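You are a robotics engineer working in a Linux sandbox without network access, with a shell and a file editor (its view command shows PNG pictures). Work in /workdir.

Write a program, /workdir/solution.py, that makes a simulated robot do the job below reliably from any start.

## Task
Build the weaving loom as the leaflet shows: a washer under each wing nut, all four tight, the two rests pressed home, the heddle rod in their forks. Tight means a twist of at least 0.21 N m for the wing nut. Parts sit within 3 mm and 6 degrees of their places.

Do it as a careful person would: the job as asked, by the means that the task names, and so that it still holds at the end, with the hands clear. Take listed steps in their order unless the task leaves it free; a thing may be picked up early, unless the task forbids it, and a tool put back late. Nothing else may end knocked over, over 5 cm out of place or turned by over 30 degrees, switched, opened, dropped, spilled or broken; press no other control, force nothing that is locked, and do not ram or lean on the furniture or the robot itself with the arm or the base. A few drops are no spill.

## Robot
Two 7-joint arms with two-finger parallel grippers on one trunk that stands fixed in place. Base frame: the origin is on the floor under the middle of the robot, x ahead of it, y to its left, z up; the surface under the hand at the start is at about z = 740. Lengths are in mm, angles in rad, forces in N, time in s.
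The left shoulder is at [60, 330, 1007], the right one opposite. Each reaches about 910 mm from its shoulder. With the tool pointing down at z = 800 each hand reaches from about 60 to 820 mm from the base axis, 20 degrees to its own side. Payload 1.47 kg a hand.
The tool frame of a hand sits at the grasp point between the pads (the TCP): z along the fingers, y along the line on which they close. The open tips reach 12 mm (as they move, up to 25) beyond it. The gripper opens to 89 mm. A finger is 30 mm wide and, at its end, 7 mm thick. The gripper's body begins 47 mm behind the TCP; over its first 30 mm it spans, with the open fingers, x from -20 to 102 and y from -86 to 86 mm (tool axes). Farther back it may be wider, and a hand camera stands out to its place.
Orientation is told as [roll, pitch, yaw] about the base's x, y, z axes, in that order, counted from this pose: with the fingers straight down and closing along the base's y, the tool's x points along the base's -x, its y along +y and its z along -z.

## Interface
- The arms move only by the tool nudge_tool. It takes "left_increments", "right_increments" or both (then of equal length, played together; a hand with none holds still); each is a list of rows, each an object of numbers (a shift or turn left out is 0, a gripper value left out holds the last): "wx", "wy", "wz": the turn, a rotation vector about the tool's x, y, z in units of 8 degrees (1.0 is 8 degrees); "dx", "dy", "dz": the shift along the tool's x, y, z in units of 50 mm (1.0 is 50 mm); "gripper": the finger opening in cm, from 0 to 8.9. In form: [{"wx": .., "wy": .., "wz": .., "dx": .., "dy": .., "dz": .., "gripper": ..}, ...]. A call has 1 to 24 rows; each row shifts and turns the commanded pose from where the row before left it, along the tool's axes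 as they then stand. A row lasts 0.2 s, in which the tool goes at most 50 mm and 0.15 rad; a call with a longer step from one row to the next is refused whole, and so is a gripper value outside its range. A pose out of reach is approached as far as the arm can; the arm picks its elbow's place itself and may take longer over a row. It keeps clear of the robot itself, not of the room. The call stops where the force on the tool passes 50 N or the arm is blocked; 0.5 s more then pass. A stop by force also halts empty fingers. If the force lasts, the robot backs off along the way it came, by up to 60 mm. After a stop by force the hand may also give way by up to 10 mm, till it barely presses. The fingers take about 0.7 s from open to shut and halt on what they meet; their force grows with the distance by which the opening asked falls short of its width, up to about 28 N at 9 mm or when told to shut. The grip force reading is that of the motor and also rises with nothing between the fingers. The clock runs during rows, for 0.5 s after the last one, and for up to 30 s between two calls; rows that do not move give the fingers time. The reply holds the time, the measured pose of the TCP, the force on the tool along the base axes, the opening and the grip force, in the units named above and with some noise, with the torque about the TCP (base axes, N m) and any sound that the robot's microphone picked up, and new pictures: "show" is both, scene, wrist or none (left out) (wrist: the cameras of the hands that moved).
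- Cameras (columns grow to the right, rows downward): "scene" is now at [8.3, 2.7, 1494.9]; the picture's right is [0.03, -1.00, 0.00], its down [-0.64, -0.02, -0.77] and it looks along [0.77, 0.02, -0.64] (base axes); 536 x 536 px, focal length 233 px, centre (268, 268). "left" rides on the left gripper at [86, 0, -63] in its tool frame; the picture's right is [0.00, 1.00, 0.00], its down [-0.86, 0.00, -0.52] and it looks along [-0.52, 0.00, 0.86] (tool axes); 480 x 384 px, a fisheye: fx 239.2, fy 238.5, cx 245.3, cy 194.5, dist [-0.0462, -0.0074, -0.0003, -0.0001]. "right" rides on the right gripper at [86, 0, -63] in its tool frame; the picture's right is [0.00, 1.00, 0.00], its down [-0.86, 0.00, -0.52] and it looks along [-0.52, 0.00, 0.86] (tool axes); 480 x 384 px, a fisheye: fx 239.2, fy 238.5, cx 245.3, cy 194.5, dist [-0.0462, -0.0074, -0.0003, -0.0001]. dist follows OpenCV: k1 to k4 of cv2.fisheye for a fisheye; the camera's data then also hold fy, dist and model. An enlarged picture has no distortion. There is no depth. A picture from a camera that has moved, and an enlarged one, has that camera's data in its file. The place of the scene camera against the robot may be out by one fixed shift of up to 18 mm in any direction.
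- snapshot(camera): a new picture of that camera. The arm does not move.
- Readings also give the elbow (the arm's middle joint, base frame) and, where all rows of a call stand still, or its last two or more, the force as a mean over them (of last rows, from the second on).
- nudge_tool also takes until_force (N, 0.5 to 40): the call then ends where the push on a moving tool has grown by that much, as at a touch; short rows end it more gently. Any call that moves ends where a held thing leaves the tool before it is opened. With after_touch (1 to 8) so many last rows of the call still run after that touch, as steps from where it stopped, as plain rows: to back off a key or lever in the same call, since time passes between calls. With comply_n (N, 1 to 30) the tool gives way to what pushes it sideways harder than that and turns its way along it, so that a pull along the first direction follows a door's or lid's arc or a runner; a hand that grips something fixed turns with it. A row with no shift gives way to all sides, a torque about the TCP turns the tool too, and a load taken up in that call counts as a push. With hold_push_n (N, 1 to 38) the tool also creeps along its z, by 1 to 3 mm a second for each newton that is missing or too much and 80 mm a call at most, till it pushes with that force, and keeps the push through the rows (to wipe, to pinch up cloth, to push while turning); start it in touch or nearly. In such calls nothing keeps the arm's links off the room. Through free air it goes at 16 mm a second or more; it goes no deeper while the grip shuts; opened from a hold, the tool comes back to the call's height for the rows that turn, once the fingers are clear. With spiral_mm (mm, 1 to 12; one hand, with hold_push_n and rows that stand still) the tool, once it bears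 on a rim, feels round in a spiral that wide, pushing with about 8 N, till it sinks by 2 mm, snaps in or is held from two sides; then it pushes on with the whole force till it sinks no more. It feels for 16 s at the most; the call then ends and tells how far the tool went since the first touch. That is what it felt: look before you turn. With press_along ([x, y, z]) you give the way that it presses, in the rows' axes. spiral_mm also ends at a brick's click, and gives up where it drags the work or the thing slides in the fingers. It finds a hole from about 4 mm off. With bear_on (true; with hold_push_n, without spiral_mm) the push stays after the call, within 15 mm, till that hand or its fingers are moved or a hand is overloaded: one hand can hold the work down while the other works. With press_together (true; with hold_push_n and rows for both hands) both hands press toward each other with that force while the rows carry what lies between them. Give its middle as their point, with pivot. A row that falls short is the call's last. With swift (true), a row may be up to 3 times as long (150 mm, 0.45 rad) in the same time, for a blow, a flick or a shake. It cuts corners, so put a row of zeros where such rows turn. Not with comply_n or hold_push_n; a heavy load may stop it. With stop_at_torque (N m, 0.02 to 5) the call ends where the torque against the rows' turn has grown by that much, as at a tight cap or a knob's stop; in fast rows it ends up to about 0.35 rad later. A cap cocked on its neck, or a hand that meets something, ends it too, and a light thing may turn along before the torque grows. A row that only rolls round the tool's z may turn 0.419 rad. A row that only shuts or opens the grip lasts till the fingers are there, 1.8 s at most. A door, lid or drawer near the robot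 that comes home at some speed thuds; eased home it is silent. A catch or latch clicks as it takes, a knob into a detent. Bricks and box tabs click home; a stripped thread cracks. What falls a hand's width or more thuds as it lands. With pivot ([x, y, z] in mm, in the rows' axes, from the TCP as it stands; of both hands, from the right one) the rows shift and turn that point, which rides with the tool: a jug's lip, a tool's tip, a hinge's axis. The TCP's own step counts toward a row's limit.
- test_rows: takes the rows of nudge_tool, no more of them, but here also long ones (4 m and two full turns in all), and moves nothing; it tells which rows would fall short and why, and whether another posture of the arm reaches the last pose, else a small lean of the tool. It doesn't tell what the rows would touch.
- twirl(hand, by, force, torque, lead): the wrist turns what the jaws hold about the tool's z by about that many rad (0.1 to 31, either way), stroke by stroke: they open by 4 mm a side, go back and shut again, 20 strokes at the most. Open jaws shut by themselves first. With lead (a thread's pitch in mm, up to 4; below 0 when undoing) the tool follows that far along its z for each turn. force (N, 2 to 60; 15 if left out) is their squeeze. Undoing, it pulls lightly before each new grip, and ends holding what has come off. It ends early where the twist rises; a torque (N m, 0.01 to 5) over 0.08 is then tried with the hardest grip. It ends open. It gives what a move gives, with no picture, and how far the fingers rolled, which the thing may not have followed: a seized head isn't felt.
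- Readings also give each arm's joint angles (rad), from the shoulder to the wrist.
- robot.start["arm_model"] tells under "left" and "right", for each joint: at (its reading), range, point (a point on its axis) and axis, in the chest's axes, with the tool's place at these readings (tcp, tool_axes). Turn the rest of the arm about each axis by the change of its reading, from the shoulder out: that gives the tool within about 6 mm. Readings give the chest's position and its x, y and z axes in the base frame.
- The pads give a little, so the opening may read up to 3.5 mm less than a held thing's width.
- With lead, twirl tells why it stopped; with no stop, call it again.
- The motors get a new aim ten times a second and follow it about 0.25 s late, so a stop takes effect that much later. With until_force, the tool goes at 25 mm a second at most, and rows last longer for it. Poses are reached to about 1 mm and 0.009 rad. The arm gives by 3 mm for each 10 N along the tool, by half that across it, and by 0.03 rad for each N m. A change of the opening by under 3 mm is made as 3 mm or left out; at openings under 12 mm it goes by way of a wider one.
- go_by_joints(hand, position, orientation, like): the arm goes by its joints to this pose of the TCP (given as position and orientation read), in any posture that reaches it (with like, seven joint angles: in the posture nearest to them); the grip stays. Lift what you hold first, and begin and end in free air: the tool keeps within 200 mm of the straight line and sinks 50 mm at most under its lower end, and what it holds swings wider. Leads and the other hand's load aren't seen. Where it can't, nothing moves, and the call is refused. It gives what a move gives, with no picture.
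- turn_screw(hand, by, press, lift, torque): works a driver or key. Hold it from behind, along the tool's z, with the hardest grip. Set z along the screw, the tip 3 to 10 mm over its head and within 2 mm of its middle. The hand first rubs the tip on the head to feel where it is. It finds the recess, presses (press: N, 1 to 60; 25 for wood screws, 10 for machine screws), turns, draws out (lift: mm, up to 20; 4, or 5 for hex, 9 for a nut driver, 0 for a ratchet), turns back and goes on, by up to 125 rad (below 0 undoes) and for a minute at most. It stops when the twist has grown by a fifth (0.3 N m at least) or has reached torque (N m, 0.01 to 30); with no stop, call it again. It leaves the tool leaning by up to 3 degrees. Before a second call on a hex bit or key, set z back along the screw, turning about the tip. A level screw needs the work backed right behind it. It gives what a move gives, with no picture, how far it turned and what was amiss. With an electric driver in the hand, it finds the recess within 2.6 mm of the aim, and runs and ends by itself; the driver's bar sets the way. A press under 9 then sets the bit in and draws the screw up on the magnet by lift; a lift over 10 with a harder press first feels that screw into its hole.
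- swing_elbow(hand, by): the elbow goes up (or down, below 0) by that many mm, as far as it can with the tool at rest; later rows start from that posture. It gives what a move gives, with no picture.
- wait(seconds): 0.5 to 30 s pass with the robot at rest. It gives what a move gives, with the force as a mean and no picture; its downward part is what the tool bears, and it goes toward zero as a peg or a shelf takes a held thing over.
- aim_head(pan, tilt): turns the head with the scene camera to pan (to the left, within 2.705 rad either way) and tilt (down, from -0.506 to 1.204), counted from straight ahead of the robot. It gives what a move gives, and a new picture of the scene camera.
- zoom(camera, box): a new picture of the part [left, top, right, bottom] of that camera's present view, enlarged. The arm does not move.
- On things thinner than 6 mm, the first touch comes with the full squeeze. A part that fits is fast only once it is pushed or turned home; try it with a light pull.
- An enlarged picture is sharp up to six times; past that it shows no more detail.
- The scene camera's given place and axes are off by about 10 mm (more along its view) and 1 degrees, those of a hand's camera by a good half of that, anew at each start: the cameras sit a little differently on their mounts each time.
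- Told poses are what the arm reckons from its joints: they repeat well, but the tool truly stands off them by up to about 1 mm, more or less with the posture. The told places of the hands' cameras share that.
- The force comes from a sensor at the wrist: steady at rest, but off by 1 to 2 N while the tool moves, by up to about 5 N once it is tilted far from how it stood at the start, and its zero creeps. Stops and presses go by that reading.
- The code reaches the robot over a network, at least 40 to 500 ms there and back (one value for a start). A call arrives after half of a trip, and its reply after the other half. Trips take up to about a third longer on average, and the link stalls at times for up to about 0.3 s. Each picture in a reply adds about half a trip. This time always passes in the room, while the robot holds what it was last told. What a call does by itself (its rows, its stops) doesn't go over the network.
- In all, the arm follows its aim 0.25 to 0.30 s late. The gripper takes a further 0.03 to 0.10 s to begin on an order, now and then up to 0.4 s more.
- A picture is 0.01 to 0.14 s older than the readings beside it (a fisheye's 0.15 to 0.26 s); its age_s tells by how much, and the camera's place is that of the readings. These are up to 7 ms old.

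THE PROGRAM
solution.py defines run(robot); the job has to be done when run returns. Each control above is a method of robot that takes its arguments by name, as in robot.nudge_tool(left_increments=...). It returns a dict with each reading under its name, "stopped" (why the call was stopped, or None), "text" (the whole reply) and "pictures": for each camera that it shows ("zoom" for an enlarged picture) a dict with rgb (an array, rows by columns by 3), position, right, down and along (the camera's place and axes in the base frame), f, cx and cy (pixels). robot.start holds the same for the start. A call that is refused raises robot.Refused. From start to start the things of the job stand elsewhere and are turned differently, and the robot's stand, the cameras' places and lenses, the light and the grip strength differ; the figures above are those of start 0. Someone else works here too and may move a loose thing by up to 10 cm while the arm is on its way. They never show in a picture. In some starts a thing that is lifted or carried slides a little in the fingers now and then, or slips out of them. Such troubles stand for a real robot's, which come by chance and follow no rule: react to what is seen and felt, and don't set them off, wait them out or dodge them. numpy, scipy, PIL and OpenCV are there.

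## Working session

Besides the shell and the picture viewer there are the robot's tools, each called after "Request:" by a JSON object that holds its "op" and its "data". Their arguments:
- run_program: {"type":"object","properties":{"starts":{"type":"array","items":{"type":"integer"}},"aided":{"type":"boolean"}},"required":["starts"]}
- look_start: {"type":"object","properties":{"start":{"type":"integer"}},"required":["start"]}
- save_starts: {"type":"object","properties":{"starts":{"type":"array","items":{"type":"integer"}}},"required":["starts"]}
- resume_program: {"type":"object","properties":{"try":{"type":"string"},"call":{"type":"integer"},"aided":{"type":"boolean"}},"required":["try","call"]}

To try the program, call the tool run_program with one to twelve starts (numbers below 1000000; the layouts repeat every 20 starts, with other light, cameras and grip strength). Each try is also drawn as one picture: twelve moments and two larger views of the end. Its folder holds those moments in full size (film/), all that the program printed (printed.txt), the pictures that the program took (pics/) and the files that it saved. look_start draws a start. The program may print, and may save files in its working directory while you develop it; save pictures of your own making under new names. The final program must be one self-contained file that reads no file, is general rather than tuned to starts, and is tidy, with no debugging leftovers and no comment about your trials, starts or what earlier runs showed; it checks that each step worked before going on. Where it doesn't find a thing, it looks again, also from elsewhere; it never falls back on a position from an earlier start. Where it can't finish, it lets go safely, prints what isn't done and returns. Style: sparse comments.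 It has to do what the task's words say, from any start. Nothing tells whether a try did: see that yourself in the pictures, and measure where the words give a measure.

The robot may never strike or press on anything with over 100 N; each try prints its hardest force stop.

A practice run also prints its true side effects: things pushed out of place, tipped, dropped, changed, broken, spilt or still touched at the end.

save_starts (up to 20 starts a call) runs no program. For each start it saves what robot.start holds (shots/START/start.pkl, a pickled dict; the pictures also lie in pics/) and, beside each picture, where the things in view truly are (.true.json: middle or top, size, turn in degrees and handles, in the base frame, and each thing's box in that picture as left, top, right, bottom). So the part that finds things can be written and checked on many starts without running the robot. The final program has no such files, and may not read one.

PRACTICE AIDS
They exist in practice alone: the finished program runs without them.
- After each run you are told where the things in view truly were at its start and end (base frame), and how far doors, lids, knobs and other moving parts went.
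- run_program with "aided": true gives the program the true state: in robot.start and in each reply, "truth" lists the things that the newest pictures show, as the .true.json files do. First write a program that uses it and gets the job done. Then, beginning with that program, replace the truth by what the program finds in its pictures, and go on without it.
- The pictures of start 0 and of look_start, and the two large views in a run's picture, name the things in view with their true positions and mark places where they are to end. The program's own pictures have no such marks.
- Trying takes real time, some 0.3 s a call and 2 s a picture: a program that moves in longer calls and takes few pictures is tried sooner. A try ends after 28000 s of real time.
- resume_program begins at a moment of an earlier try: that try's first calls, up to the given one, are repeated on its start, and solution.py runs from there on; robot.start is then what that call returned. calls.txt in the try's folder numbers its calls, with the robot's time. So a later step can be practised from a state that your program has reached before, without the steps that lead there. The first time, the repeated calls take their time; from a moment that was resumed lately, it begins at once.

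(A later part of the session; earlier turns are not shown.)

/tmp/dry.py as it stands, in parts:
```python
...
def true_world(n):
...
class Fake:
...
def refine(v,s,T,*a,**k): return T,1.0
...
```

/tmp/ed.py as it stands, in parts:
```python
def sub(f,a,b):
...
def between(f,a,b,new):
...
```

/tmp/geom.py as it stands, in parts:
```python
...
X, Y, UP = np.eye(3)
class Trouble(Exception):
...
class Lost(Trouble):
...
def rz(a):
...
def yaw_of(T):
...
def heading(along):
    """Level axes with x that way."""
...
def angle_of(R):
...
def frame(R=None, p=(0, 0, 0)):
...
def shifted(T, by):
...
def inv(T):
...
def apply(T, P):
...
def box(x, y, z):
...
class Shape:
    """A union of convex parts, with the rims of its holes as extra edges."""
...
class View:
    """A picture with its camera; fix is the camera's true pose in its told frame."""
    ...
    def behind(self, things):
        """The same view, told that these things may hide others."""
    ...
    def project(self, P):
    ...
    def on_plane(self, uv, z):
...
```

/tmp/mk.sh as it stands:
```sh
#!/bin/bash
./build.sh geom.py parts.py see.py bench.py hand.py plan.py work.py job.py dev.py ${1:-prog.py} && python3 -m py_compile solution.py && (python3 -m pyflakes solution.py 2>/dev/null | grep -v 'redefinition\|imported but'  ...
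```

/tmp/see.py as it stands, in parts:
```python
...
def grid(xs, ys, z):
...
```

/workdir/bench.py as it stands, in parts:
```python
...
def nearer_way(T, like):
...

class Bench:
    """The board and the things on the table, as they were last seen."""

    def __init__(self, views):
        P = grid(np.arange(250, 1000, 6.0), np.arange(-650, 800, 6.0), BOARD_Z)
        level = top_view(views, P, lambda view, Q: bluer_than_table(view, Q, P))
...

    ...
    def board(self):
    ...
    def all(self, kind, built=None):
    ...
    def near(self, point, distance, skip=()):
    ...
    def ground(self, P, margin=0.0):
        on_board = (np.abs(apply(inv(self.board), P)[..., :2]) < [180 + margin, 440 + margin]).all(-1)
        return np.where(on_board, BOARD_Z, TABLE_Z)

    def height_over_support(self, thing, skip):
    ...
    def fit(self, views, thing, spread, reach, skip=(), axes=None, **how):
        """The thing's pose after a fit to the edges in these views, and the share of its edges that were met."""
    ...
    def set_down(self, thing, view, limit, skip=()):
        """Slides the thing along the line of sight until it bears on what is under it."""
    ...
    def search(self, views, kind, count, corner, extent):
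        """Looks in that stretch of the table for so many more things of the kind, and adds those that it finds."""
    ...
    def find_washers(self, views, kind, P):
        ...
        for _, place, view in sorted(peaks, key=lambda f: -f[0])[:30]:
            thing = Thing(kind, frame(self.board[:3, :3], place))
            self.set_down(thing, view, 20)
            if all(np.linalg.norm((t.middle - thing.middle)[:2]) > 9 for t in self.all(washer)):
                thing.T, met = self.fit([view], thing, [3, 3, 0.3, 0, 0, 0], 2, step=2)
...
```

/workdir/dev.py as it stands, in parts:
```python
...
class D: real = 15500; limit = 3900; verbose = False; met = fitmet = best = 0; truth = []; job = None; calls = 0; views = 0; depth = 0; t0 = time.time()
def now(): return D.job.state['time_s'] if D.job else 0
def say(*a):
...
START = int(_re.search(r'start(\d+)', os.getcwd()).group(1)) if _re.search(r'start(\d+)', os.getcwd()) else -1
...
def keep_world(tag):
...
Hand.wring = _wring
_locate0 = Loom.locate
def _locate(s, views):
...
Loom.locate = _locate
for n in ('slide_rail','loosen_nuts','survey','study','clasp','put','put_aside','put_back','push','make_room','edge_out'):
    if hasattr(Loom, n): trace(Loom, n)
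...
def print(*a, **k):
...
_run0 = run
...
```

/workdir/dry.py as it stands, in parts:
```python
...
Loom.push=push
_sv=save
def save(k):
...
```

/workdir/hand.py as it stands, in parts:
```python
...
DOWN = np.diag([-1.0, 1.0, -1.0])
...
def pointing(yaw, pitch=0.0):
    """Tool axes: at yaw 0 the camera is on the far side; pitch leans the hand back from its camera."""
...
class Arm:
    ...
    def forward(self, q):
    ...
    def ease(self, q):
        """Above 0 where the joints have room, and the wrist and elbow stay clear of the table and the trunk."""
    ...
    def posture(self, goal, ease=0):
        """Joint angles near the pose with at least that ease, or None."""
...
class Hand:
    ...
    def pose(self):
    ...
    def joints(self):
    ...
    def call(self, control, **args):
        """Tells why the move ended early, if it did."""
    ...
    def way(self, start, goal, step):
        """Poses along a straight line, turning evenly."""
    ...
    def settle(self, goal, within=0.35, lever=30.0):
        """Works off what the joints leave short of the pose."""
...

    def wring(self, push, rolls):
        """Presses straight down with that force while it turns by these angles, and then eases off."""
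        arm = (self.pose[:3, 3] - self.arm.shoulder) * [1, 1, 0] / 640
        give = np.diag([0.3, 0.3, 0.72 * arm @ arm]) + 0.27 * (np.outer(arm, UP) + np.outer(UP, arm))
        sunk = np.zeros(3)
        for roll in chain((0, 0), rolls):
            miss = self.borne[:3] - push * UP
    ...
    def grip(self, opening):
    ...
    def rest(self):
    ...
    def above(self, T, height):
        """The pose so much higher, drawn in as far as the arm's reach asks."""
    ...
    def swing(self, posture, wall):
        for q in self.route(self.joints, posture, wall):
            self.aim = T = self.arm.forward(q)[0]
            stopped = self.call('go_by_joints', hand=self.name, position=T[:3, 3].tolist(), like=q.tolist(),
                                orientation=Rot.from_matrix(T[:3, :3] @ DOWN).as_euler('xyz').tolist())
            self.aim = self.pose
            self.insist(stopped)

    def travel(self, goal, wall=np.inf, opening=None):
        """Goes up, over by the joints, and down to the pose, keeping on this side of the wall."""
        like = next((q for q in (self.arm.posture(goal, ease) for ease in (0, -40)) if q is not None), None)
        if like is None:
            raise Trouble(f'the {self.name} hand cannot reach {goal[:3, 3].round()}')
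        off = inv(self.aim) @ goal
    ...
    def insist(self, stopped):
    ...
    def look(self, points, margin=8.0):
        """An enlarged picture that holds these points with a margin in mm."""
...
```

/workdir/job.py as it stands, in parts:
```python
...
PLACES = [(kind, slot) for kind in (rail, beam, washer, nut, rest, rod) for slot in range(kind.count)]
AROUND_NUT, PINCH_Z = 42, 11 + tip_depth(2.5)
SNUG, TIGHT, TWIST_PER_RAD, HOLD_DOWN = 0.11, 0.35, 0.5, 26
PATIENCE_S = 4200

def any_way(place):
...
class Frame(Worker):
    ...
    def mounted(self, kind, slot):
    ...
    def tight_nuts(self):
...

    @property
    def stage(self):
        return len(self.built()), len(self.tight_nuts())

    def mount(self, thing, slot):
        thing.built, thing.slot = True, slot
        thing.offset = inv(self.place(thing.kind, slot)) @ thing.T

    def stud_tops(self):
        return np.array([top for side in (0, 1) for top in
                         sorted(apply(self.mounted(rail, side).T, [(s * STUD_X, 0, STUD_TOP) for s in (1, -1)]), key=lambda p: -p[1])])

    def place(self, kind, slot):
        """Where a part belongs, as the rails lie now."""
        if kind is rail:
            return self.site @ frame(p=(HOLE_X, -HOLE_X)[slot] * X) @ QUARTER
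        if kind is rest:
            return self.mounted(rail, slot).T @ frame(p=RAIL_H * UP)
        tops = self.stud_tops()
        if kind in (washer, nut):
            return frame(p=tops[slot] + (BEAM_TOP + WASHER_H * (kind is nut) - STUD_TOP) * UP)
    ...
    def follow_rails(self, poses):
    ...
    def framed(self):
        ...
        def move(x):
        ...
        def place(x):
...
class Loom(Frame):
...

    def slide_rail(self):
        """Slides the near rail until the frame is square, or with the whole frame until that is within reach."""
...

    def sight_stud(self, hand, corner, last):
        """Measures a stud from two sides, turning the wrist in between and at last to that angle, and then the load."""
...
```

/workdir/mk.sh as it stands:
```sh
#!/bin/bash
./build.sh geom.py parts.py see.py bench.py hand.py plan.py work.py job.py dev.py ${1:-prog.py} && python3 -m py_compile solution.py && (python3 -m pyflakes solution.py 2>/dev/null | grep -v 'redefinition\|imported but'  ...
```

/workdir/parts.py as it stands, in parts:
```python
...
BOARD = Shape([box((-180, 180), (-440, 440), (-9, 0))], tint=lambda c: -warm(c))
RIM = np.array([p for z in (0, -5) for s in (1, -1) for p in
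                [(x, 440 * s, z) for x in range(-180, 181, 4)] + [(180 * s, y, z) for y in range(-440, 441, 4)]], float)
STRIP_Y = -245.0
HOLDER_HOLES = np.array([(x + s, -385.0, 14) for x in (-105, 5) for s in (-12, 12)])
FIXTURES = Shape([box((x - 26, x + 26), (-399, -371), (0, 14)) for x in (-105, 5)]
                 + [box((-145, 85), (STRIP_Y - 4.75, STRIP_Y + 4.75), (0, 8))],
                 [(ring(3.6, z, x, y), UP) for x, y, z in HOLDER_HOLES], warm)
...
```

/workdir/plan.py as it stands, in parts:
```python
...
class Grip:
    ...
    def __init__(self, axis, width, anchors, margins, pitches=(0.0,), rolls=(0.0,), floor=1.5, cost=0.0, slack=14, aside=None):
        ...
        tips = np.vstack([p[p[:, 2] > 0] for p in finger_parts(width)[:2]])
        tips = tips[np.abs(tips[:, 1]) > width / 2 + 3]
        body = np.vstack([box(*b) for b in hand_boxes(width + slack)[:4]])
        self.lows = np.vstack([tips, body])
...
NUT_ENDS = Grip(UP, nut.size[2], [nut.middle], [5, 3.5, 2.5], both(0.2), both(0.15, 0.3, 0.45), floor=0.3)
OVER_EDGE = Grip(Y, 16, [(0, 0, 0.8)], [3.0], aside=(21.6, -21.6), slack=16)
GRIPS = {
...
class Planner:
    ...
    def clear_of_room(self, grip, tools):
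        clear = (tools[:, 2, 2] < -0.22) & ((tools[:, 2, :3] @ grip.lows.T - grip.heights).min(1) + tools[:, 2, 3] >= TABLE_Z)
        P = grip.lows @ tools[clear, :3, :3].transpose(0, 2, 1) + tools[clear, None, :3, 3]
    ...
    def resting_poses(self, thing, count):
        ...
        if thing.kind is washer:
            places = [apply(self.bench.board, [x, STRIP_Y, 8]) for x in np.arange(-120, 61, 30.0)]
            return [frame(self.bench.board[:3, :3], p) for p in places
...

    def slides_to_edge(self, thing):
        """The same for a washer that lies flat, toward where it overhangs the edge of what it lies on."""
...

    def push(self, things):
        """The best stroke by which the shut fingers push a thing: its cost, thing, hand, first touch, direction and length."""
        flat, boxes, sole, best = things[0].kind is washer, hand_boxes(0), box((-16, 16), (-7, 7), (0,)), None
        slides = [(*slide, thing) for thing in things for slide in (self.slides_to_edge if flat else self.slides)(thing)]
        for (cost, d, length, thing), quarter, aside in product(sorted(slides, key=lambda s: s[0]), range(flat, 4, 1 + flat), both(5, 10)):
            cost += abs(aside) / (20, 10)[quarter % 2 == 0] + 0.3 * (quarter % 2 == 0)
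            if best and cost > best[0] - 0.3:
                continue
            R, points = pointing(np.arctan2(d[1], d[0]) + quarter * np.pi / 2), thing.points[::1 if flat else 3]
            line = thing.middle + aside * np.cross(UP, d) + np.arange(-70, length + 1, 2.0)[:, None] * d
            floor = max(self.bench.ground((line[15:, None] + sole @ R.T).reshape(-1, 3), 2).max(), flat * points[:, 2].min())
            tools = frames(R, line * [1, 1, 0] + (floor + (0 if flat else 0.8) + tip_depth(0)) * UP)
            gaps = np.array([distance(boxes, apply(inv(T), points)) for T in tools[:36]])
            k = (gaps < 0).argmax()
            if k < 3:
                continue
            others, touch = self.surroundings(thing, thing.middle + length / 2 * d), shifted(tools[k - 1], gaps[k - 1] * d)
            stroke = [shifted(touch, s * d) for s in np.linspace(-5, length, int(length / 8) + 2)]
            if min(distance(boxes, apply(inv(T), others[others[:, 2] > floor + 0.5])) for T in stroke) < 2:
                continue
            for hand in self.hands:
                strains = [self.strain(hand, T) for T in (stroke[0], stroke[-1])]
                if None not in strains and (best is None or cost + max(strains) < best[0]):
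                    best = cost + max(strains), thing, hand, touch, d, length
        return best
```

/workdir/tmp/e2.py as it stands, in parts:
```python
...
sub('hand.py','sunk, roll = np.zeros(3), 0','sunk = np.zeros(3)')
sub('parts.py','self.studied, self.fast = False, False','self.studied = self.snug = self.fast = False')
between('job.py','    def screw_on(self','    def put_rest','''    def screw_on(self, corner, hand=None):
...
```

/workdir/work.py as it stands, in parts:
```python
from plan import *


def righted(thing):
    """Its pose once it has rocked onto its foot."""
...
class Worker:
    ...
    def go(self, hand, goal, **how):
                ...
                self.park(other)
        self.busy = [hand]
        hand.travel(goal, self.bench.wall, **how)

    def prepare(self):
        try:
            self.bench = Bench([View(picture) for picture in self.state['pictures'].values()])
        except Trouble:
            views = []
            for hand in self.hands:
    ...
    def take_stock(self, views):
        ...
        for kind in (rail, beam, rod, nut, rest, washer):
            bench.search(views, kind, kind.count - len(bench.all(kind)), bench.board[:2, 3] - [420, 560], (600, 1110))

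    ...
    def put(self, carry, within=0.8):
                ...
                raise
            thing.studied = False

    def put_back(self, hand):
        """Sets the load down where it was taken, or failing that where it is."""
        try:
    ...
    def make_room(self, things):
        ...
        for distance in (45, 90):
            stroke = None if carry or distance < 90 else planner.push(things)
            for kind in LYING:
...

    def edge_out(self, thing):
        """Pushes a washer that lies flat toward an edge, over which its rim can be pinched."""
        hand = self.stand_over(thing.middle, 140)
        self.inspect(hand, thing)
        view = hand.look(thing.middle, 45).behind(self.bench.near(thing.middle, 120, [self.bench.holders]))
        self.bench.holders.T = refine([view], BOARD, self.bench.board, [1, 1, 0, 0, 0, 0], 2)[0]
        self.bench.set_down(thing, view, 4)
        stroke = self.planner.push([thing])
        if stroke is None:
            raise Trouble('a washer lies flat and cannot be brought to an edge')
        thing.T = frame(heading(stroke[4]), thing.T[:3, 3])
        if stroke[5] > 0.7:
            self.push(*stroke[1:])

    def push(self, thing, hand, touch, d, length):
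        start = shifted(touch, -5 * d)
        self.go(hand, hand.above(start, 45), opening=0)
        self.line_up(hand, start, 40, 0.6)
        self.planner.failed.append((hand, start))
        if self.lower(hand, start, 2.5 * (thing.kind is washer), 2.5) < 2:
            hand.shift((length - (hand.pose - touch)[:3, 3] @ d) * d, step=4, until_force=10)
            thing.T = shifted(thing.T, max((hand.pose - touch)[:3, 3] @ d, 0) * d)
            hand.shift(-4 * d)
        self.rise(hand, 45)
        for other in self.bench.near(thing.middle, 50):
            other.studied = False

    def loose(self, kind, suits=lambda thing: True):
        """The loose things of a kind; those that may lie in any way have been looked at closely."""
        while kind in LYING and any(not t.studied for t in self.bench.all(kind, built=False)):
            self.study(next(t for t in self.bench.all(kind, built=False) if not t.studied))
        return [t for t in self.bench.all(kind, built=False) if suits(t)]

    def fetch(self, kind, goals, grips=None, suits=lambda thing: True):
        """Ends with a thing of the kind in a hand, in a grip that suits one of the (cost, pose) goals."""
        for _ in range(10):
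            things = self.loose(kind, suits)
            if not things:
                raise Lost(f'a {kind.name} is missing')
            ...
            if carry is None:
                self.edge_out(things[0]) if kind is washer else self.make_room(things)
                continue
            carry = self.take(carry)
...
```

```bash
cd /workdir; cat ed.py; cat > tmp/e1.py <<'EOF'
import sys; sys.path.insert(0,'.')
from ed import *
sub('job.py','PATIENCE_S = 4200','PATIENCE_S = 3300')
sub('parts.py','''RIM = np.array(''','''TABLE_FRONT = Shape([box((0, 100), (-900, 900), (-9.2, -9))], only=lambda P, outline: P[:, 0] < 0.1)
RIM = np.array(''')
sub('bench.py','''class Bench:
    """The board and the things on the table, as they were last seen."""
''','''class Bench:
    """The board and the things on the table, as they were last seen."""

    front = -443.0
''')
sub('bench.py','''        on_board = (np.abs(apply(inv(self.board), P)[..., :2]) < [180 + margin, 440 + margin]).all(-1)
        return np.where(on_board, BOARD_Z, TABLE_Z)
''','''        xy = apply(inv(self.board), P)[..., :2]
        on_board = (np.abs(xy) < [180 + margin, 440 + margin]).all(-1)
        return np.where(on_board, BOARD_Z, np.where(xy[..., 0] > self.front - margin, TABLE_Z, 0))

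    def solid(self, P, skip=()):
        return (self.ground(P) > P[:, 2]) | np.any([t.gap(P) < 0 for t in self.things if t not in skip], 0)

    def bearer(self, thing):
        """What a washer lies on; the holders stand for the board and the table."""
        return next(iter(self.near(thing.middle - 2.5 * UP, 0, [thing])), self.holders)

    def measure_edges(self, view, thing):
        """Fits what the washer lies on to this view of it."""
        under, clear = self.bearer(thing), view.behind(self.near(thing.middle, 120, [self.holders]))
        if under is not self.holders:
            under.T = self.fit([view], under, [1, 1, 0, 0, 0, 0], 2)[0]
        elif thing.middle[2] > BOARD_Z - 3:
            under.T = refine([clear], BOARD, self.board, [1, 1, 0, 0, 0, 0], 2)[0]
        else:
            T = refine([clear], TABLE_FRONT, self.board @ frame(p=self.front * X), [5, 0, 0, 0, 0, 0], 6)[0]
            self.front = apply(inv(self.board), T[:3, 3])[0]
''')
sub('bench.py','''            thing = Thing(kind, frame(self.board[:3, :3], place))
            self.set_down(thing, view, 20)
''','''            sight = np.array([view.on_plane(view.project(place), z + WASHER_H) for z in np.arange(BOARD_Z + 45, place[2] - 1, -0.5)])
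            blocked = self.solid(sight - WASHER_H * UP, self.all(washer) + self.all(nut))
            thing = Thing(kind, frame(self.board[:3, :3], sight[blocked.argmax()] - UP if blocked.any() else place))
            self.set_down(thing, view, 20)
''')
sub('hand.py','''    def wring(self, push, rolls):
        """Presses straight down with that force while it turns by these angles, and then eases off."""
        arm = (self.pose[:3, 3] - self.arm.shoulder) * [1, 1, 0] / 640
        give = np.diag([0.3, 0.3, 0.72 * arm @ arm]) + 0.27 * (np.outer(arm, UP) + np.outer(UP, arm))
        sunk = np.zeros(3)
''','''    @property
    def give(self):
        """How far the tool yields to each newton."""
        arm = (self.pose[:3, 3] - self.arm.shoulder) * [1, 1, 0] / 640
        return np.diag([0.3, 0.3, 0.72 * arm @ arm]) + 0.27 * (np.outer(arm, UP) + np.outer(UP, arm))

    def rub(self, push, by):
        """Presses straight down with that force while it shifts so far, and then eases off."""
        strokes, sunk = int(np.linalg.norm(by) / 30) + 1, np.zeros(3)
        for stroke in [0] * 3 + [by / strokes] * strokes:
            shift = self.give @ UP * np.clip(self.borne[2] - push, -push, push)
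            sunk += shift
            self.insist(self.move(shifted(self.aim, shift), shifted(self.aim, shift + stroke), step=5, pause=1, until_force=20))
        self.shift(-sunk, step=3)
        self.aim = self.pose

    def wring(self, push, rolls):
        """Presses straight down with that force while it turns by these angles, and then eases off."""
        give, sunk = self.give, np.zeros(3)
''')
sub('hand.py','''            self.aim = T = self.arm.forward(q)[0]
            stopped = self.call('go_by_joints', hand=self.name, position=T[:3, 3].tolist(), like=q.tolist(),
                                orientation=Rot.from_matrix(T[:3, :3] @ DOWN).as_euler('xyz').tolist())
            self.aim = self.pose
            self.insist(stopped)
''','''            self.aim = T = self.arm.forward(q)[0]
            try:
                stopped = self.call('go_by_joints', hand=self.name, position=T[:3, 3].tolist(), like=q.tolist(),
                                    orientation=Rot.from_matrix(T[:3, :3] @ DOWN).as_euler('xyz').tolist())
            except Refusal:
                stopped = self.move(T, step=25, pause=1)
                if np.abs(self.joints - q).max() > 1 or angle_of(T[:3, :3].T @ self.pose[:3, :3]) > 0.1:
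                    raise
            self.aim = self.pose
            self.insist(stopped)
''')
sub('work.py','''        self.busy = [hand]
        hand.travel(goal, self.bench.wall, **how)
''','''        self.busy = [hand]
        try:
            hand.travel(goal, self.bench.wall, **how)
        except Refusal:
            if hand.load:
                self.planner.failed.append((hand, self.carry.goal @ inv(self.carry.grasp)))
            raise
''')
sub('work.py','bench.board[:2, 3] - [420, 560], (600, 1110))','bench.board[:2, 3] - [450, 560], (630, 1110))')
between('work.py','    def edge_out(self, thing):','    def push(self, thing','''    def edge_out(self, thing):
        """Draws a washer that lies flat toward an edge, over which its rim can be pinched."""
        hand = self.stand_over(thing.middle, 140)
        self.find_flat(hand, thing)
        self.drag(thing, self.planner.drags_to_edge(thing))

    def find_flat(self, hand, thing):
        """Measures where a flat washer lies against the edges around it."""
        bench, view = self.bench, hand.look(thing.middle, 40)
        bench.measure_edges(view, thing)
        bench.things.remove(thing)
        found = bench.search([view], washer, 1, thing.middle[:2] - 35, (70, 70))
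        if not found:
            raise Lost('a washer is not where it was')
        bench.things[-1], thing.T = thing, frame(thing.T[:3, :3], found[0].T[:3, 3])

    def drag(self, thing, ways):
        stroke = self.planner.drag(thing, ways)
        if stroke is None:
            raise Trouble('a washer lies flat and cannot be brought to an edge')
        hand, tool, d, length = stroke
        thing.T = frame(heading(d), thing.T[:3, 3])
        if length < 0.5:
            return
        self.go(hand, hand.above(tool, 45), opening=0)
        self.line_up(hand, tool, 8, 0.5)
        hand.rest()
        hand.in_air = hand.felt
        if self.lower(hand, tool, 2.5, 2.5) < 2.5:
            hand.rub(DRAG_N, length * d)
            thing.T = shifted(thing.T, length * d)
        else:
            self.planner.failed.append((hand, tool))
        self.rise(hand, 50)
        hand.grip(AROUND_NUT)
        self.find_flat(hand, thing)

''')
sub('work.py','''        if self.lower(hand, start, 2.5 * (thing.kind is washer), 2.5) < 2:''','''        if self.lower(hand, start, force=2.5) < 2:''')
sub('work.py','''from plan import *
''','''from plan import *

AROUND_NUT, DRAG_N = 42, 8
''')
sub('job.py','AROUND_NUT, PINCH_Z = 42, 11 + tip_depth(2.5)','PINCH_Z = 11 + tip_depth(2.5)')
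sub('plan.py',"aside=(21.6, -21.6), slack=16)","aside=(21.0,), slack=16)")
sub('plan.py',"tools[:, 2, 3] >= TABLE_Z)","tools[:, 2, 3] >= TABLE_Z - 9 * (grip is OVER_EDGE))")
s=open('plan.py').read(); s=s[:s.index('    def slides_to_edge(self')]+'''    def push(self, things):
        """The best stroke by which the shut fingers push a thing: its cost, thing, hand, first touch, direction and length."""
        boxes, sole, best = hand_boxes(0), box((-16, 16), (-7, 7), (0,)), None
        slides = [(*slide, thing) for thing in things for slide in self.slides(thing)]
        for (cost, d, length, thing), quarter, aside in product(sorted(slides, key=lambda s: s[0]), range(4), both(5, 10)):
            cost += abs(aside) / (20, 10)[quarter % 2 == 0] + 0.3 * (quarter % 2 == 0)
            if best and cost > best[0] - 0.3:
                continue
            R, points = pointing(np.arctan2(d[1], d[0]) + quarter * np.pi / 2), thing.points[::3]
            line = thing.middle + aside * np.cross(UP, d) + np.arange(-70, length + 1, 2.0)[:, None] * d
            floor = self.bench.ground((line[15:, None] + sole @ R.T).reshape(-1, 3), 2).max()
            tools = frames(R, line * [1, 1, 0] + (floor + 0.8 + tip_depth(0)) * UP)
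            gaps = np.array([distance(boxes, apply(inv(T), points)) for T in tools[:36]])
            k = (gaps < 0).argmax()
            touch = shifted(tools[k - 1], gaps[k - 1] * d)
            for strain, hand in self.strokes(thing, shifted(touch, -5 * d), d, length + 5, floor + 0.5) if k >= 3 else ():
                if best is None or cost + strain < best[0]:
                    best = cost + strain, thing, hand, touch, d, length
        return best

    def strokes(self, thing, start, d, length, floor):
        """The strain for each hand that can go so far with shut fingers, clear of all that stands higher than the floor."""
        others = self.surroundings(thing, thing.middle + length / 2 * d)
        stroke = [shifted(start, s * d) for s in np.linspace(0, length, int(abs(length) / 8) + 2)]
        if min(distance(hand_boxes(0), apply(inv(T), others[others[:, 2] > floor])) for T in stroke) >= 2:
            for hand in self.hands:
                strains = [self.strain(hand, T) for T in (stroke[0], stroke[-1])]
                if None not in strains:
                    yield max(strains), hand

    def drags_to_edge(self, thing):
        """Cost, direction and length of the first drags that lead a flat washer to overhang the edge of what it lies on."""
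        def free(start, d, first, last, half):
            lane = np.vstack([grid(np.arange(first, last, 4.0), np.linspace(-half, half, 7), z).reshape(-1, 3) for z in (2, 28)])
            return not self.bench.solid(start + lane @ heading(d).T, [thing]).any()

        def borne(start, d):
            return self.bench.solid(start - 2.5 * UP + np.arange(0, 700, 0.25)[:, None] * d, [thing]).argmin() / 4

        ways = [heading(self.bench.bearer(thing).T[:3, 0]) @ rz(k * np.pi / 4) @ X for k in range(8)]
        for e, first in [(X, 0)] + list(product(ways, (25, 60, 110, 180, 260))):
            start = thing.middle + first * e
            if first and (0 < borne(thing.middle, e) < first + 8 or not free(thing.middle, e, 8, first + 18, 10)):
                continue
            for d in ways[::2]:
                edge = borne(start, d)
                pinch = frame(pointing(np.arctan2(-d[1], -d[0])), start + (edge + 18) * d + 21 * UP)
                if (edge and free(start, d, 8, edge, 10 if first else 8) and free(start, d, edge - 5, edge + 40, 30)
                        and any(self.strain(hand, pinch) is not None for hand in self.hands)):
                    length = edge - INSIDE_EDGE if edge < 22 else min(edge - 12, 150)
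                    yield ((first + edge) / 100 + 1, e, min(first, 150)) if first else (edge / 100, d, length)

    def drag(self, thing, ways):
        """The best of these drags under the shut finger tips: its hand, first pose, direction and length."""
        best, least = None, np.inf
        seats = [(0, 0), (8, 0), (-8, 0), (0, 6.5), (0, -6.5)]
        for (cost, d, length), quarter, seat in product(sorted(ways, key=lambda way: way[0]), (2, 0, 1, 3), seats):
            cost += 0.5 * any(seat) + 0.2 * (quarter % 2)
            R = pointing(np.arctan2(d[1], d[0]) + quarter * np.pi / 2)
            tool = frame(R, thing.middle + R @ [*seat, -WASHER_H / 2 - tip_depth(0)])
            for strain, hand in self.strokes(thing, tool, d, length, thing.middle[2] + 1) if cost < least - 0.1 else ():
                if cost + strain / 4 < least:
                    best, least = (hand, tool, d, length), cost + strain / 4
        return best
'''
open('plan.py','w').write(s)
EOF
python3 tmp/e1.py && grep -n "INSIDE_EDGE" *.py | head
```

```text
def sub(f,a,b):
    s=open(f).read(); assert s.count(a)==1,(f,a,s.count(a)); open(f,'w').write(s.replace(a,b))
def between(f,a,b,new):
    s=open(f).read(); i=s.index(a); j=s.index(b,i) if b else len(s); open(f,'w').write(s[:i]+new+s[j:])
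plan.py:5:PAD_HALF, PAD_INSET, INSIDE_EDGE = 14.5, 1.4, 3.0
plan.py:302:                    length = edge - INSIDE_EDGE if edge < 22 else min(edge - 12, 150)
prog.py:4:    global INSIDE_EDGE
prog.py:6:        INSIDE_EDGE = (3.0, 2.4, 3.4, 3.0)[n]
solution.py:1179:PAD_HALF, PAD_INSET, INSIDE_EDGE = 14.5, 1.4, 3.0
solution.py:1446:                    length = edge - INSIDE_EDGE if edge < 30 else min(edge - 15, 150)
```

```bash
cd /workdir; cat > tmp/e2.py <<'EOF'
import sys; sys.path.insert(0,'.')
from ed import *
between('job.py','    def slide_rail(self):','    def sight_stud(self','''    def slide(self, thing, change):
        """Grips a part of the frame and moves it so over the board; gives its pose before that, or None if the grip failed."""
        self.checked = None
        carry = self.planner.carries(thing, thing.T, [(0, thing.T)], GRIPS[thing.kind])
        carry = carry and self.approach(carry)
        if not (carry and self.clasp(carry)):
            return None
        hand, start = carry.hand, thing.T
        self.regard(hand)
        tool = change @ carry.tool @ carry.grasp @ inv(hand.grasp)
        tool = frame(rz(yaw_of(tool @ inv(hand.pose))) @ hand.pose[:3, :3], np.r_[tool[:2, 3], hand.pose[2, 3]])
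        hand.insist(hand.move(tool, step=1 + np.linalg.norm(tool - hand.pose) / 20, pause=1))
        hand.settle(tool, 0.3, STUD_X)
        self.let_go(hand, carry.release)
        return start

    def slide_rail(self):
        """Slides the near rail until the frame is square, or with the whole frame until that is within reach."""
        far, thing = (self.mounted(rail, side) for side in (0, 1))
        change = nearer_way(self.place(rail, 1), thing.T) @ inv(thing.T)
        if self.out_of_reach():
            change = self.first_site @ inv(self.site)
        elif self.framed():
            play = 1.5 * np.sign(self.shear()) * bool(self.bench.all(nut, built=True))
            change = frame(p=(self.shear() + play) * self.site[:3, 1])
        self.slides[self.stage[0]] += 1
        start = self.slide(thing, change)
        if start is not None and self.framed():
            moved = thing.T @ inv(start)
            across = self.site[:3, 0] * ((thing.T - start)[:3, 3] @ self.site[:3, 0])
            drawn = moved @ far.T if self.tight_nuts() else frame(moved[:3, :3] @ far.T[:3, :3], far.T[:3, 3] + across)
            self.follow_rails([drawn, thing.T])

    def edge_out(self, thing):
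        """Where the frame hems the washer in, draws that up to a beam and slides the frame over it."""
        u, v, z = apply(inv(self.site), thing.middle)
        if not self.framed() or z > 8 or abs(u) > HOLE_X or abs(v) > STUD_X + 26:
            return super().edge_out(thing)
        along, inner, outer = self.site[:3, 1], STUD_X - 34, STUD_X + 38

        def shift(side):
            return frame(p=-side * (outer - max(side * v, inner)) * along)

        def cost(side):
            site = shift(side) @ self.site
            off_board = not -90 < (site - self.bench.board)[1, 3] < 280
            return 9 * off_board + sum(self.in_the_way(t, site) for t in self.bench.things if t is not thing) - side * v / 60

        side = min((1, -1), key=cost)
        if side * v < inner - 8:
            self.find_flat(self.stand_over(thing.middle, 140), thing)
            return self.drag(thing, [(0, side * along, inner - side * v)])
        handle = self.mounted(beam, int(side > 0))
        start = self.slide(handle, shift(side))
        if start is not None:
            self.follow_rails([shifted(self.mounted(rail, k).T, (handle.T - start)[:3, 3] * [1, 1, 0]) for k in (0, 1)])
            self.check()

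''')
sub('work.py','''                self.edge_out(things[0]) if kind is washer else self.make_room(things)
''','''                flat = [t for t in things if kind is washer and abs(t.T[2, 3] - BOARD_Z - STRIP_H) > 3]
                self.edge_out(flat[0]) if flat else self.make_room(things)
''')
sub('work.py','stroke = None if carry or distance < 90 else planner.push(things)','stroke = None if carry or distance < 90 or things[0].kind is washer else planner.push(things)')
sub('parts.py','STRIP_Y = -245.0','STRIP_Y, STRIP_H = -245.0, 8.0')
sub('parts.py','(STRIP_Y - 4.75, STRIP_Y + 4.75), (0, 8))','(STRIP_Y - 4.75, STRIP_Y + 4.75), (0, STRIP_H))')
sub('plan.py','[x, STRIP_Y, 8])','[x, STRIP_Y, STRIP_H])')
sub('dev.py',"'make_room','edge_out'):","'make_room','edge_out','slide'):")
s=open('dev.py').read()
s=s.replace("_locate0 = Loom.locate",'''_rub0 = Hand.rub
def _rub(h, push, by):
    p, notes, m = h.pose, [], h.move
    def move(*a, **k):
        r = m(*a, **k); notes.append(str(h.borne[:3].round(1).tolist()) + f'z{h.pose[2,3]-p[2,3]:.1f}'); return r
    h.move = move
    try: return _rub0(h, push, by)
    finally: del h.move; say('rub', h.name[0], p[:3,3].round(1), by.round(1), *notes, 'went', (h.pose-p)[:3,3].round(1))
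Hand.rub = _rub
_flat0 = Loom.find_flat
def _flat(s, h, t):
    before = t.T.copy(); B = s.bench.board.copy()
    try: return _flat0(s, h, t)
    finally:
        d = t.T[:3, 0]; edge = s.bench.solid(t.middle - 2.5 * UP + np.arange(0, 300, 0.1)[:, None] * d, [t]).argmin() / 10
        say('flat', f'v{D.views-1}', t.middle.round(1), 'd', (t.T - before)[:3, 3].round(1), 'edge', edge, 'board', (s.bench.board - B)[:2, 3].round(1), 'front', round(s.bench.front, 1), f'met {D.met:.2f}'); keep_world('flat')
Loom.find_flat = _flat
_locate0 = Loom.locate''')
open('dev.py','w').write(s)
s=open('dry.py').read()
s=s.replace("_sv=save","Loom.find_flat=lambda s,h,t: (s.bench.set_down(t,h.lens,0), say('flat',t.middle.round(1)))\n_sv=save")
open('dry.py','w').write(s)
EOF
python3 tmp/e2.py; cat > prog.py <<'EOF'

def drop(j, p):
    carry = j.fetch(washer, any_way(p + 6 * UP), suits=lambda t: abs(t.T[2, 3] - BOARD_Z - 8) < 3); hand, thing = carry.hand, carry.thing
    tool = carry.goal @ inv(hand.grasp)
    j.go(hand, hand.above(tool, 35)); j.lower(hand, tool, 1.0); j.let_go(hand, 32, 42)
    thing.T = frame(p=p); say('FLAT', p.round())
    return thing

def washer_trial(robot, k):
    j = Loom(robot); j.begin(); out = []; rng = np.random.default_rng(k); b = j.bench
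    global INSIDE_EDGE, DRAG_N
    DRAG_N = (8, 12)[k % 2]
    for n, where in enumerate((('board', 'board', 'board'), ('table', 'board'), ('rail', 'board'))[k % 3]):
        INSIDE_EDGE = (2.8, 2.0, 1.4)[(n + k // 3) % 3]
        if where == 'board':
            spots = [apply(b.board, [x, y, 0]) for x in (-150, -120) for y in range(-200, 301, 50)]
            spots = [p for p in spots if min(t.gap(p)[0] for t in b.things) > 38]
        elif where == 'table':
            spots = j.planner.free_places(6)
        else:
            spots = [apply(t.T, [s * 60, 0, RAIL_H]) for t in b.all(rail) for s in (1, -1)]
            spots = sorted(spots, key=lambda p: p[0])[:1]
        p = spots[rng.integers(len(spots))]
        try:
            thing = drop(j, p)
            if where != 'board' and 'Fake' not in str(robot):
                j.survey(); thing = min(b.all(washer), key=lambda t: np.linalg.norm(t.middle - p))
                say('FOUND', thing.middle.round(1), len(b.all(washer)))
            carry = j.fetch(washer, j.planner.resting_goals(thing), suits=lambda t: t is thing)
            j.put(carry); out.append(where + ' ok')
        except Trouble as e:
            print(e); out.append(where + ' ' + str(e)); j.free_hands(); j.survey()
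        if now() > 420: break
    sys.stdout.write(str(out))

def way_trial(robot):
    j = Loom(robot); j.begin(); out = []
    for n in range(2):
        place = j.site @ frame(p=[HOLE_X, 0, RAIL_H + 3]) @ QUARTER
        try:
            carry = j.fetch(rest, either_way(place)); hand = carry.hand
            tool = nearer_way(place, carry.goal) @ inv(hand.grasp)
            j.go(hand, hand.above(tool, 55)); say('THERE', (hand.pose - hand.above(tool, 55))[:3, 3].round(1), hand.joints.round(2))
            j.put_back(hand); j.planner.failed.append((hand, carry.tool)); out.append('ok')
            j.bench.things.remove(carry.thing)
        except Trouble as e:
            print(e); out.append(str(e)); j.free_hands(); j.survey()
    sys.stdout.write(str(out))

_call1 = Hand.call
def _call(h, control, **k):
    try: return _call1(h, control, **k)
    except Refusal as e: say('REFUSAL', control, str(e)[:200], h.joints.round(2), np.round(k.get('like', 0), 2)); raise
Hand.call = _call

def main(robot):
    if START >= 940 or os.environ.get('W'): return washer_trial(robot, max(START, 0) + getattr(D, 'n', 0))
    if 0 <= START < 280: return way_trial(robot)
    _run0(robot)
    sys.stdout.write('left: ' + ', '.join(w for w, *_ in D.job.undone())[:200])
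EOF
./mk.sh; W=1 python3 dry.py "[0,1,2,4]"; grep -E 'FLAT|flat|rub|PRINT|clasp' tmp/dry/1.log | cut -c1-170
```

```text
['board ok', 'board ok', 'board ok']
0: t 324 cpu 20 jumps 20 clasp:6['table ok', 'board ok']
1: t 153 cpu 8 jumps 10 clasp:4['rail ok', 'board ok']
2: t 191 cpu 17 jumps 13 clasp:4['table ok', 'board ok']
4: t 155 cpu 10 jumps 10 clasp:4  13.1 #0 clasp <[518. -75. 757.] left c0.2 w18+14 p0/r0->p0 [324. -80. 755.]>
  32.5 #0 FLAT [324. -80. 749.]
  34.5 #0 clasp <[324. -80. 750.] left c0.2 w18+14 p0/r0->p0 [519. -75. 757.]>
  57.1 #0 clasp <[520. -75. 757.] left c0.2 w18+14 p0/r-0->p-0 [489. 370. 755.]>
  76.8 #0 FLAT [489. 370. 749.]
  81.9 #0  flat [489.  370.  749.8]
  99.7 #0  rub l [489.  370.  772.8] [-18.   0.   0.] [0.0, 0.0, 0.0]z-3.9 [0.0, 0.0, 0.0]z-7.8 [0.0, 0.0, 0.0]z-11.6 [0.0, 0.0, 0.0]z-15.4 [0.0, 0.0, 0.0]z0.0 went [-18.
 103.5 #0  flat [471.  370.  749.8]
 108.6 #0  flat [471.  370.  749.8]
 126.0 #0  rub l [471.  370.  772.8] [-10.   0.   0.] [0.0, 0.0, 0.0]z-3.6 [0.0, 0.0, 0.0]z-7.1 [0.0, 0.0, 0.0]z-10.7 [0.0, 0.0, 0.0]z-14.2 [0.0, 0.0, 0.0]z0.0 went [-10.
 129.8 #0  flat [461.  370.  749.8]
 132.0 #0 clasp <[461. 370. 750.] left c1.0 w18+14 p14/r0->p14 [519. -75. 757.]>
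```

```bash
cd /workdir; cat > tmp/e3.py <<'EOF'
import sys; sys.path.insert(0,'.')
from ed import *
sub('plan.py','''        tips = tips[np.abs(tips[:, 1]) > width / 2 + 3]
''','''        tips = np.vstack([tips[np.abs(tips[:, 1]) > width / 2 + 3], box(range(-9, 10, 3), both(width / 2 + 4)[1:], [tip_depth(width)])])
''')
sub('work.py','''        hand = self.stand_over(thing.middle, 140)
        self.find_flat(hand, thing)
        self.drag(thing, self.planner.drags_to_edge(thing))
''','''        self.drag(thing, self.planner.drags_to_edge(thing))
''')
sub('work.py','''        bench.things[-1], thing.T = thing, frame(thing.T[:3, :3], found[0].T[:3, 3])
''','''        bench.things[-1] = thing
        thing.T, thing.studied = frame(thing.T[:3, :3], found[0].T[:3, 3]), True
''')
sub('work.py','''                self.edge_out(flat[0]) if flat else self.make_room(things)
''','''                if flat and not flat[0].studied:
                    self.find_flat(self.stand_over(flat[0].middle, 140), flat[0])
                self.edge_out(flat[0]) if flat else self.make_room(things)
''')
sub('job.py','''            self.find_flat(self.stand_over(thing.middle, 140), thing)
''','')
sub('job.py','''            self.check()

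    def sight''','''            thing.studied = False
            self.check()

    def sight''')
sub('prog.py',"spots = j.planner.free_places(6)","spots = [p - 9 * UP for p in j.planner.free_places(6)]")
sub('prog.py',"thing.T = frame(p=p); say","thing.T, thing.studied = frame(p=p), False; say")
EOF
python3 tmp/e3.py; ./mk.sh; W=1 python3 dry.py "[1,2,4,7]"; for n in 1 2 4 7; do echo; grep -E 'FLAT|flat|rub|PRINT|clasp' tmp/dry/$n.log | sed 's/\[0.0, 0.0.*//' | cut -c1-170; done
```

```text
['table the left hand cannot reach [ 178. -122.  804.]', 'board ok']
1: t 273 cpu 25 jumps 29 clasp:3 PRINT:1['rail ok', 'board ok']
2: t 195 cpu 17 jumps 13 clasp:4['table the left hand cannot reach [ 177. -122.  804.]', 'board ok']
4: t 274 cpu 32 jumps 29 clasp:3 PRINT:1['table ok', 'board ok']
7: t 307 cpu 31 jumps 23 clasp:4
  13.1 #0 clasp <[518. -75. 757.] left c0.2 w18+14 p0/r0->p0 [324. -80. 746.]>
  32.7 #0 FLAT [324. -80. 740.]
  41.9 #0 flat [324.  -80.  740.8]
  70.6 #0  rub r [324.  -80.  763.8] [-42.4 -42.4   0. ] 
  74.4 #0  flat [ 281.6 -122.4  740.8]
  85.2 #0 flat [ 281.6 -122.4  740.8]
 113.1 #0  rub r [ 281.6 -122.4  763.8] [-73.8   0.    0. ] 
 116.9 #0  flat [ 207.8 -122.4  740.8]
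 130.5 #0 flat [ 207.8 -122.4  740.8]
 155.8 #0  rub r [ 207.8 -122.5  763.8] [-9.2  0.   0. ] 
 159.6 #0  flat [ 198.6 -122.4  740.8]
 165.2 #0 PRINT the left hand cannot reach [ 178. -122.  804.] [89.0, 42.0]
 173.4 #0 clasp <[578. -75. 757.] left c0.2 w18+14 p0/r0->p0 [489. 370. 755.]>
 193.4 #0 FLAT [489. 370. 749.]
 198.6 #0 flat [489.  370.  749.8]
 216.3 #0  rub l [489.  370.  772.8] [-18.   0.   0.] 
 220.1 #0  flat [471.  370.  749.8]
 225.3 #0 flat [471.  370.  749.8]
 242.6 #0  rub l [471.  370.  772.8] [-10.   0.   0.] 
 246.4 #0  flat [461.  370.  749.8]
 248.4 #0 clasp <[461. 370. 750.] left c5.9 w16+16 p0/r0->p0 [519. -75. 757.]>

  12.9 #0 clasp <[518. -75. 757.] left c0.3 w18+14 p0/r0->p0 [494. 323. 775.]>
  32.6 #0 FLAT [494. 323. 769.]
  37.3 #0 flat [494.5 323.  769.8]
  53.5 #0  rub l [494.5 323.  792.8] [12.8  3.4  0. ] 
  57.3 #0  flat [507.2 326.4 769.8]
  65.8 #0 clasp <[508. 327. 769.] left c7.5 w16+6 p0/r0->p0 [519. -75. 757.]>
  90.6 #0 clasp <[519. -75. 757.] left c0.4 w18+14 p0/r0->p-0 [519.  70. 755.]>
 110.2 #0 FLAT [519.  70. 749.]
 117.5 #0 flat [519.   70.  749.8]
 137.9 #0  rub l [519.   70.  772.8] [-48.   0.   0.] 
 141.7 #0  flat [471.   70.  749.8]
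 146.8 #0 flat [471.   70.  749.8]
 163.9 #0  rub l [471.   70.  772.8] [-10.   0.   0.] 
 167.7 #0  flat [461.   70.  749.8]
 169.7 #0 clasp <[461.  70. 750.] left c5.9 w16+16 p0/r0->p0 [519. -75. 757.]>

  12.8 #0 clasp <[518. -75. 757.] left c0.2 w18+14 p0/r0->p0 [324. -80. 746.]>
  32.4 #0 FLAT [324. -80. 740.]
  41.6 #0 flat [324.  -80.  740.8]
  69.9 #0  rub r [324.  -80.  763.8] [-42.4 -42.4   0. ] 
  73.7 #0  flat [ 281.6 -122.4  740.8]
  84.5 #0 flat [ 281.6 -122.4  740.8]
 112.2 #0  rub r [ 281.6 -122.4  763.8] [-73.8   0.    0. ] 
 116.0 #0  flat [ 207.8 -122.4  740.8]
 129.6 #0 flat [ 207.8 -122.4  740.8]
 154.8 #0  rub r [ 207.8 -122.5  763.8] [-10.   0.   0.] 
 158.6 #0  flat [ 197.8 -122.4  740.8]
 164.1 #0 PRINT the left hand cannot reach [ 177. -122.  804.] [89.0, 42.0]
 172.4 #0 clasp <[578. -75. 757.] left c0.2 w18+14 p0/r0->p0 [519. 370. 755.]>
 192.2 #0 FLAT [519. 370. 749.]
 197.4 #0 flat [519.  370.  749.8]
 217.6 #0  rub l [519.  370.  772.8] [-48.   0.   0.] 
 221.4 #0  flat [471.  370.  749.8]
 226.5 #0 flat [471.  370.  749.8]
 243.7 #0  rub l [471.  370.  772.8] [-10.6   0.    0. ] 
 247.5 #0  flat [460.4 370.  749.8]
 249.5 #0 clasp <[460. 370. 750.] left c5.9 w16+16 p0/r0->p0 [519. -75. 757.]>

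  13.1 #0 clasp <[518. -75. 757.] left c0.2 w18+14 p0/r0->p0 [ 404. -230.  746.]>
  32.4 #0 FLAT [ 404. -230.  740.]
  38.0 #0 flat [ 404.  -230.   740.8]
  63.9 #0  rub l [ 404.  -230.   763.8] [-42.4  42.4   0. ] 
  67.7 #0  flat [ 361.6 -187.6  740.8]
  73.7 #0 flat [ 361.6 -187.6  740.8]
 107.9 #0  rub l [ 361.6 -187.6  763.8] [-150.    0.    0.] 
 111.7 #0  flat [ 211.6 -187.6  740.8]
 122.8 #0 flat [ 211.6 -187.6  740.8]
 142.9 #0  rub l [ 211.6 -187.6  763.8] [-14.4   0.    0. ] 
 146.7 #0  flat [ 197.2 -187.6  740.8]
 156.2 #0 clasp <[ 197. -188.  741.] left c7.2 w16+16 p0/r0->p0 [519. -75. 757.]>
 184.8 #0 clasp <[519. -75. 757.] left c0.4 w18+14 p-0/r0->p0 [519. 120. 755.]>
 204.3 #0 FLAT [519. 120. 749.]
 211.7 #0 flat [519.  120.  749.8]
 242.0 #0  rub r [519.  120.  772.8] [-42.4 -42.4   0. ] 
 245.8 #0  flat [476.6  77.6 749.8]
 251.7 #0 flat [476.6  77.6 749.8]
 275.9 #0  rub l [476.6  77.6 772.8] [-15.   0.   0.] 
 279.7 #0  flat [461.6  77.6 749.8]
 281.7 #0 clasp <[462.  78. 750.] left c5.9 w16+16 p0/r0->p0 [519. -75. 757.]>
```

```bash
cd /workdir; sed -i 's/aside=(21.0,), slack=16)/aside=(21.0,), slack=16, cost=-4.5)/' plan.py; sed -i "s/Loom.find_flat=lambda s,h,t: (s.bench.set_down(t,h.lens,0), /Loom.find_flat=lambda s,h,t: (setattr(t,'studied',True), /" dry.py; ./mk.sh; cat > t_front.py <<'EOF'
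exec(open('dry.py').read().split("if __name__=='__main__':")[0])
o=lambda *a: sys.stdout.write(' '.join(map(str,a))+'\n')
o([true_world(n).board[0,3].round() for n in range(20)])
rb=Fake(1); j=Loom(rb); h=j.hands[0]
for yaw in (0,np.pi/2,-np.pi/2,np.pi):
  for x in (175,215):
    row=[]
    for y in range(0,601,50):
        qs=[h.arm.posture(frame(pointing(yaw),[x,y,z]),-40) for z in (762,860)]
        row.append('   .' if any(q is None for q in qs) else f'{min(h.arm.ease(q) for q in qs):4.0f}')
    o(f'{yaw:5.1f}',x,*row)
EOF
python3 t_front.py
```

```text
[np.float64(689.0), np.float64(639.0), np.float64(639.0), np.float64(689.0), np.float64(639.0), np.float64(689.0), np.float64(639.0), np.float64(639.0), np.float64(639.0), np.float64(689.0), np.float64(689.0), np.float64(689.0), np.float64(639.0), np.float64(639.0), np.float64(639.0), np.float64(639.0), np.float64(639.0), np.float64(639.0), np.float64(689.0), np.float64(689.0)]
  0.0 175    .    .    .    .    .    .    .    .    .    .    .  -32  -27
  0.0 215    .    .  -39  -30    .    .    .    .    .    .  -34   -2   10
  1.6 175    .    .    .    .    .    .  -23  -33  -25    .  -29  -22  -18
  1.6 215    .    .    .  -25  -27    .    .   -4    4  -36  -37   -4   17
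 -1.6 175    .    .    .    .    .    .    .  -20    .    .    .  -40  -36
 -1.6 215    .    .  -27  -31    .    .    .    .    .  -28  -27   -3    1
  3.1 175    .    .  -39    .    .    .    .    .    .    .    .  -22  -11
  3.1 215    .    .  -23  -30    .    .    .    .    .    .  -37   -5   23
```

View /workdir/start0/pics/000_scene.png

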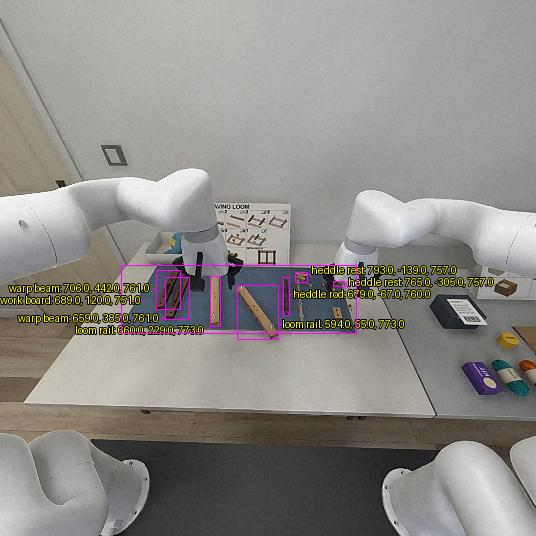

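```bash
cd /workdir; sed -i 's/range(0,601,50)/range(-400,751,50)/; s/for x in (175,215)/for x in (175,198,225,248)/; s/(0,np.pi\/2,-np.pi\/2,np.pi)/(0,np.pi\/2)/' t_front.py; sed -i 's/^o(\[true.*/o(" "*9,*[f"{y:4d}" for y in range(-400,751,50)])/' t_front.py; python3 t_front.py; python3 - <<'EOF'
import pickle,numpy as np
from geom import *
for n in (0,1,2,3,7):
    s=pickle.load(open(f'shots/{n}/start.pkl','rb')); v=View(s['pictures']['scene'])
    if n==0: print(v.on_plane(np.array([[25,403],[435,415],[120,250],[410,246]]),740).round())
EOF
python3 - <<'EOF'
import cv2,numpy as np
ims=[cv2.imread(f'/workdir/shots/{n}/pics/000_scene.png')[200:470] for n in (1,2,3,4,7,12)]
cv2.imwrite('/workdir/tmp/v.png',np.vstack([np.hstack(ims[i:i+2]) for i in (0,2,4)]))
EOF
```

```text
          -400 -350 -300 -250 -200 -150 -100  -50    0   50  100  150  200  250  300  350  400  450  500  550  600  650  700  750
  0.0 175    .    .    .    .    .    .    .    .    .    .    .    .    .    .    .    .    .    .    .  -32  -27  -19   -7    8
  0.0 198    .    .    .    .  -39    .    .    .    .    .    .  -38    .    .    .    .    .    .    .  -11   -6    2   15   28
  0.0 225    .    .    .    .  -31    .    .    .    .    .  -33  -24    .    .    .    .    .    .  -28    2   19   28   40   52
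  0.0 248    .    .    .    .  -27  -23  -37    .    .  -35  -17  -12  -38    .    .    .    .    .  -16   13   41   50   62   73
  1.6 175    .    .    .    .  -26   -4  -39    .    .    .    .    .    .    .  -23  -33  -25    .  -29  -22  -18  -13   -5    8
  1.6 198    .    .    .    .  -21   21  -20    .    .    .    .  -33    .    .   -9  -16   -8    .  -20  -12    2    7   16   29
  1.6 225    .    .    .    .  -21   33    5  -26    .    .    .  -21  -22    .    .    3   11  -31  -31    1   26   32   41   54
  1.6 248    .    .    .    .  -17  -40  -38   -1  -38  -24  -29   -9  -34  -27    .  -39  -33  -18  -17   13   46   53   62   75
[[ 261.  732.  740.]
 [ 260. -473.  740.]
 [1036.  846.  740.]
 [1116. -777.  740.]]
```

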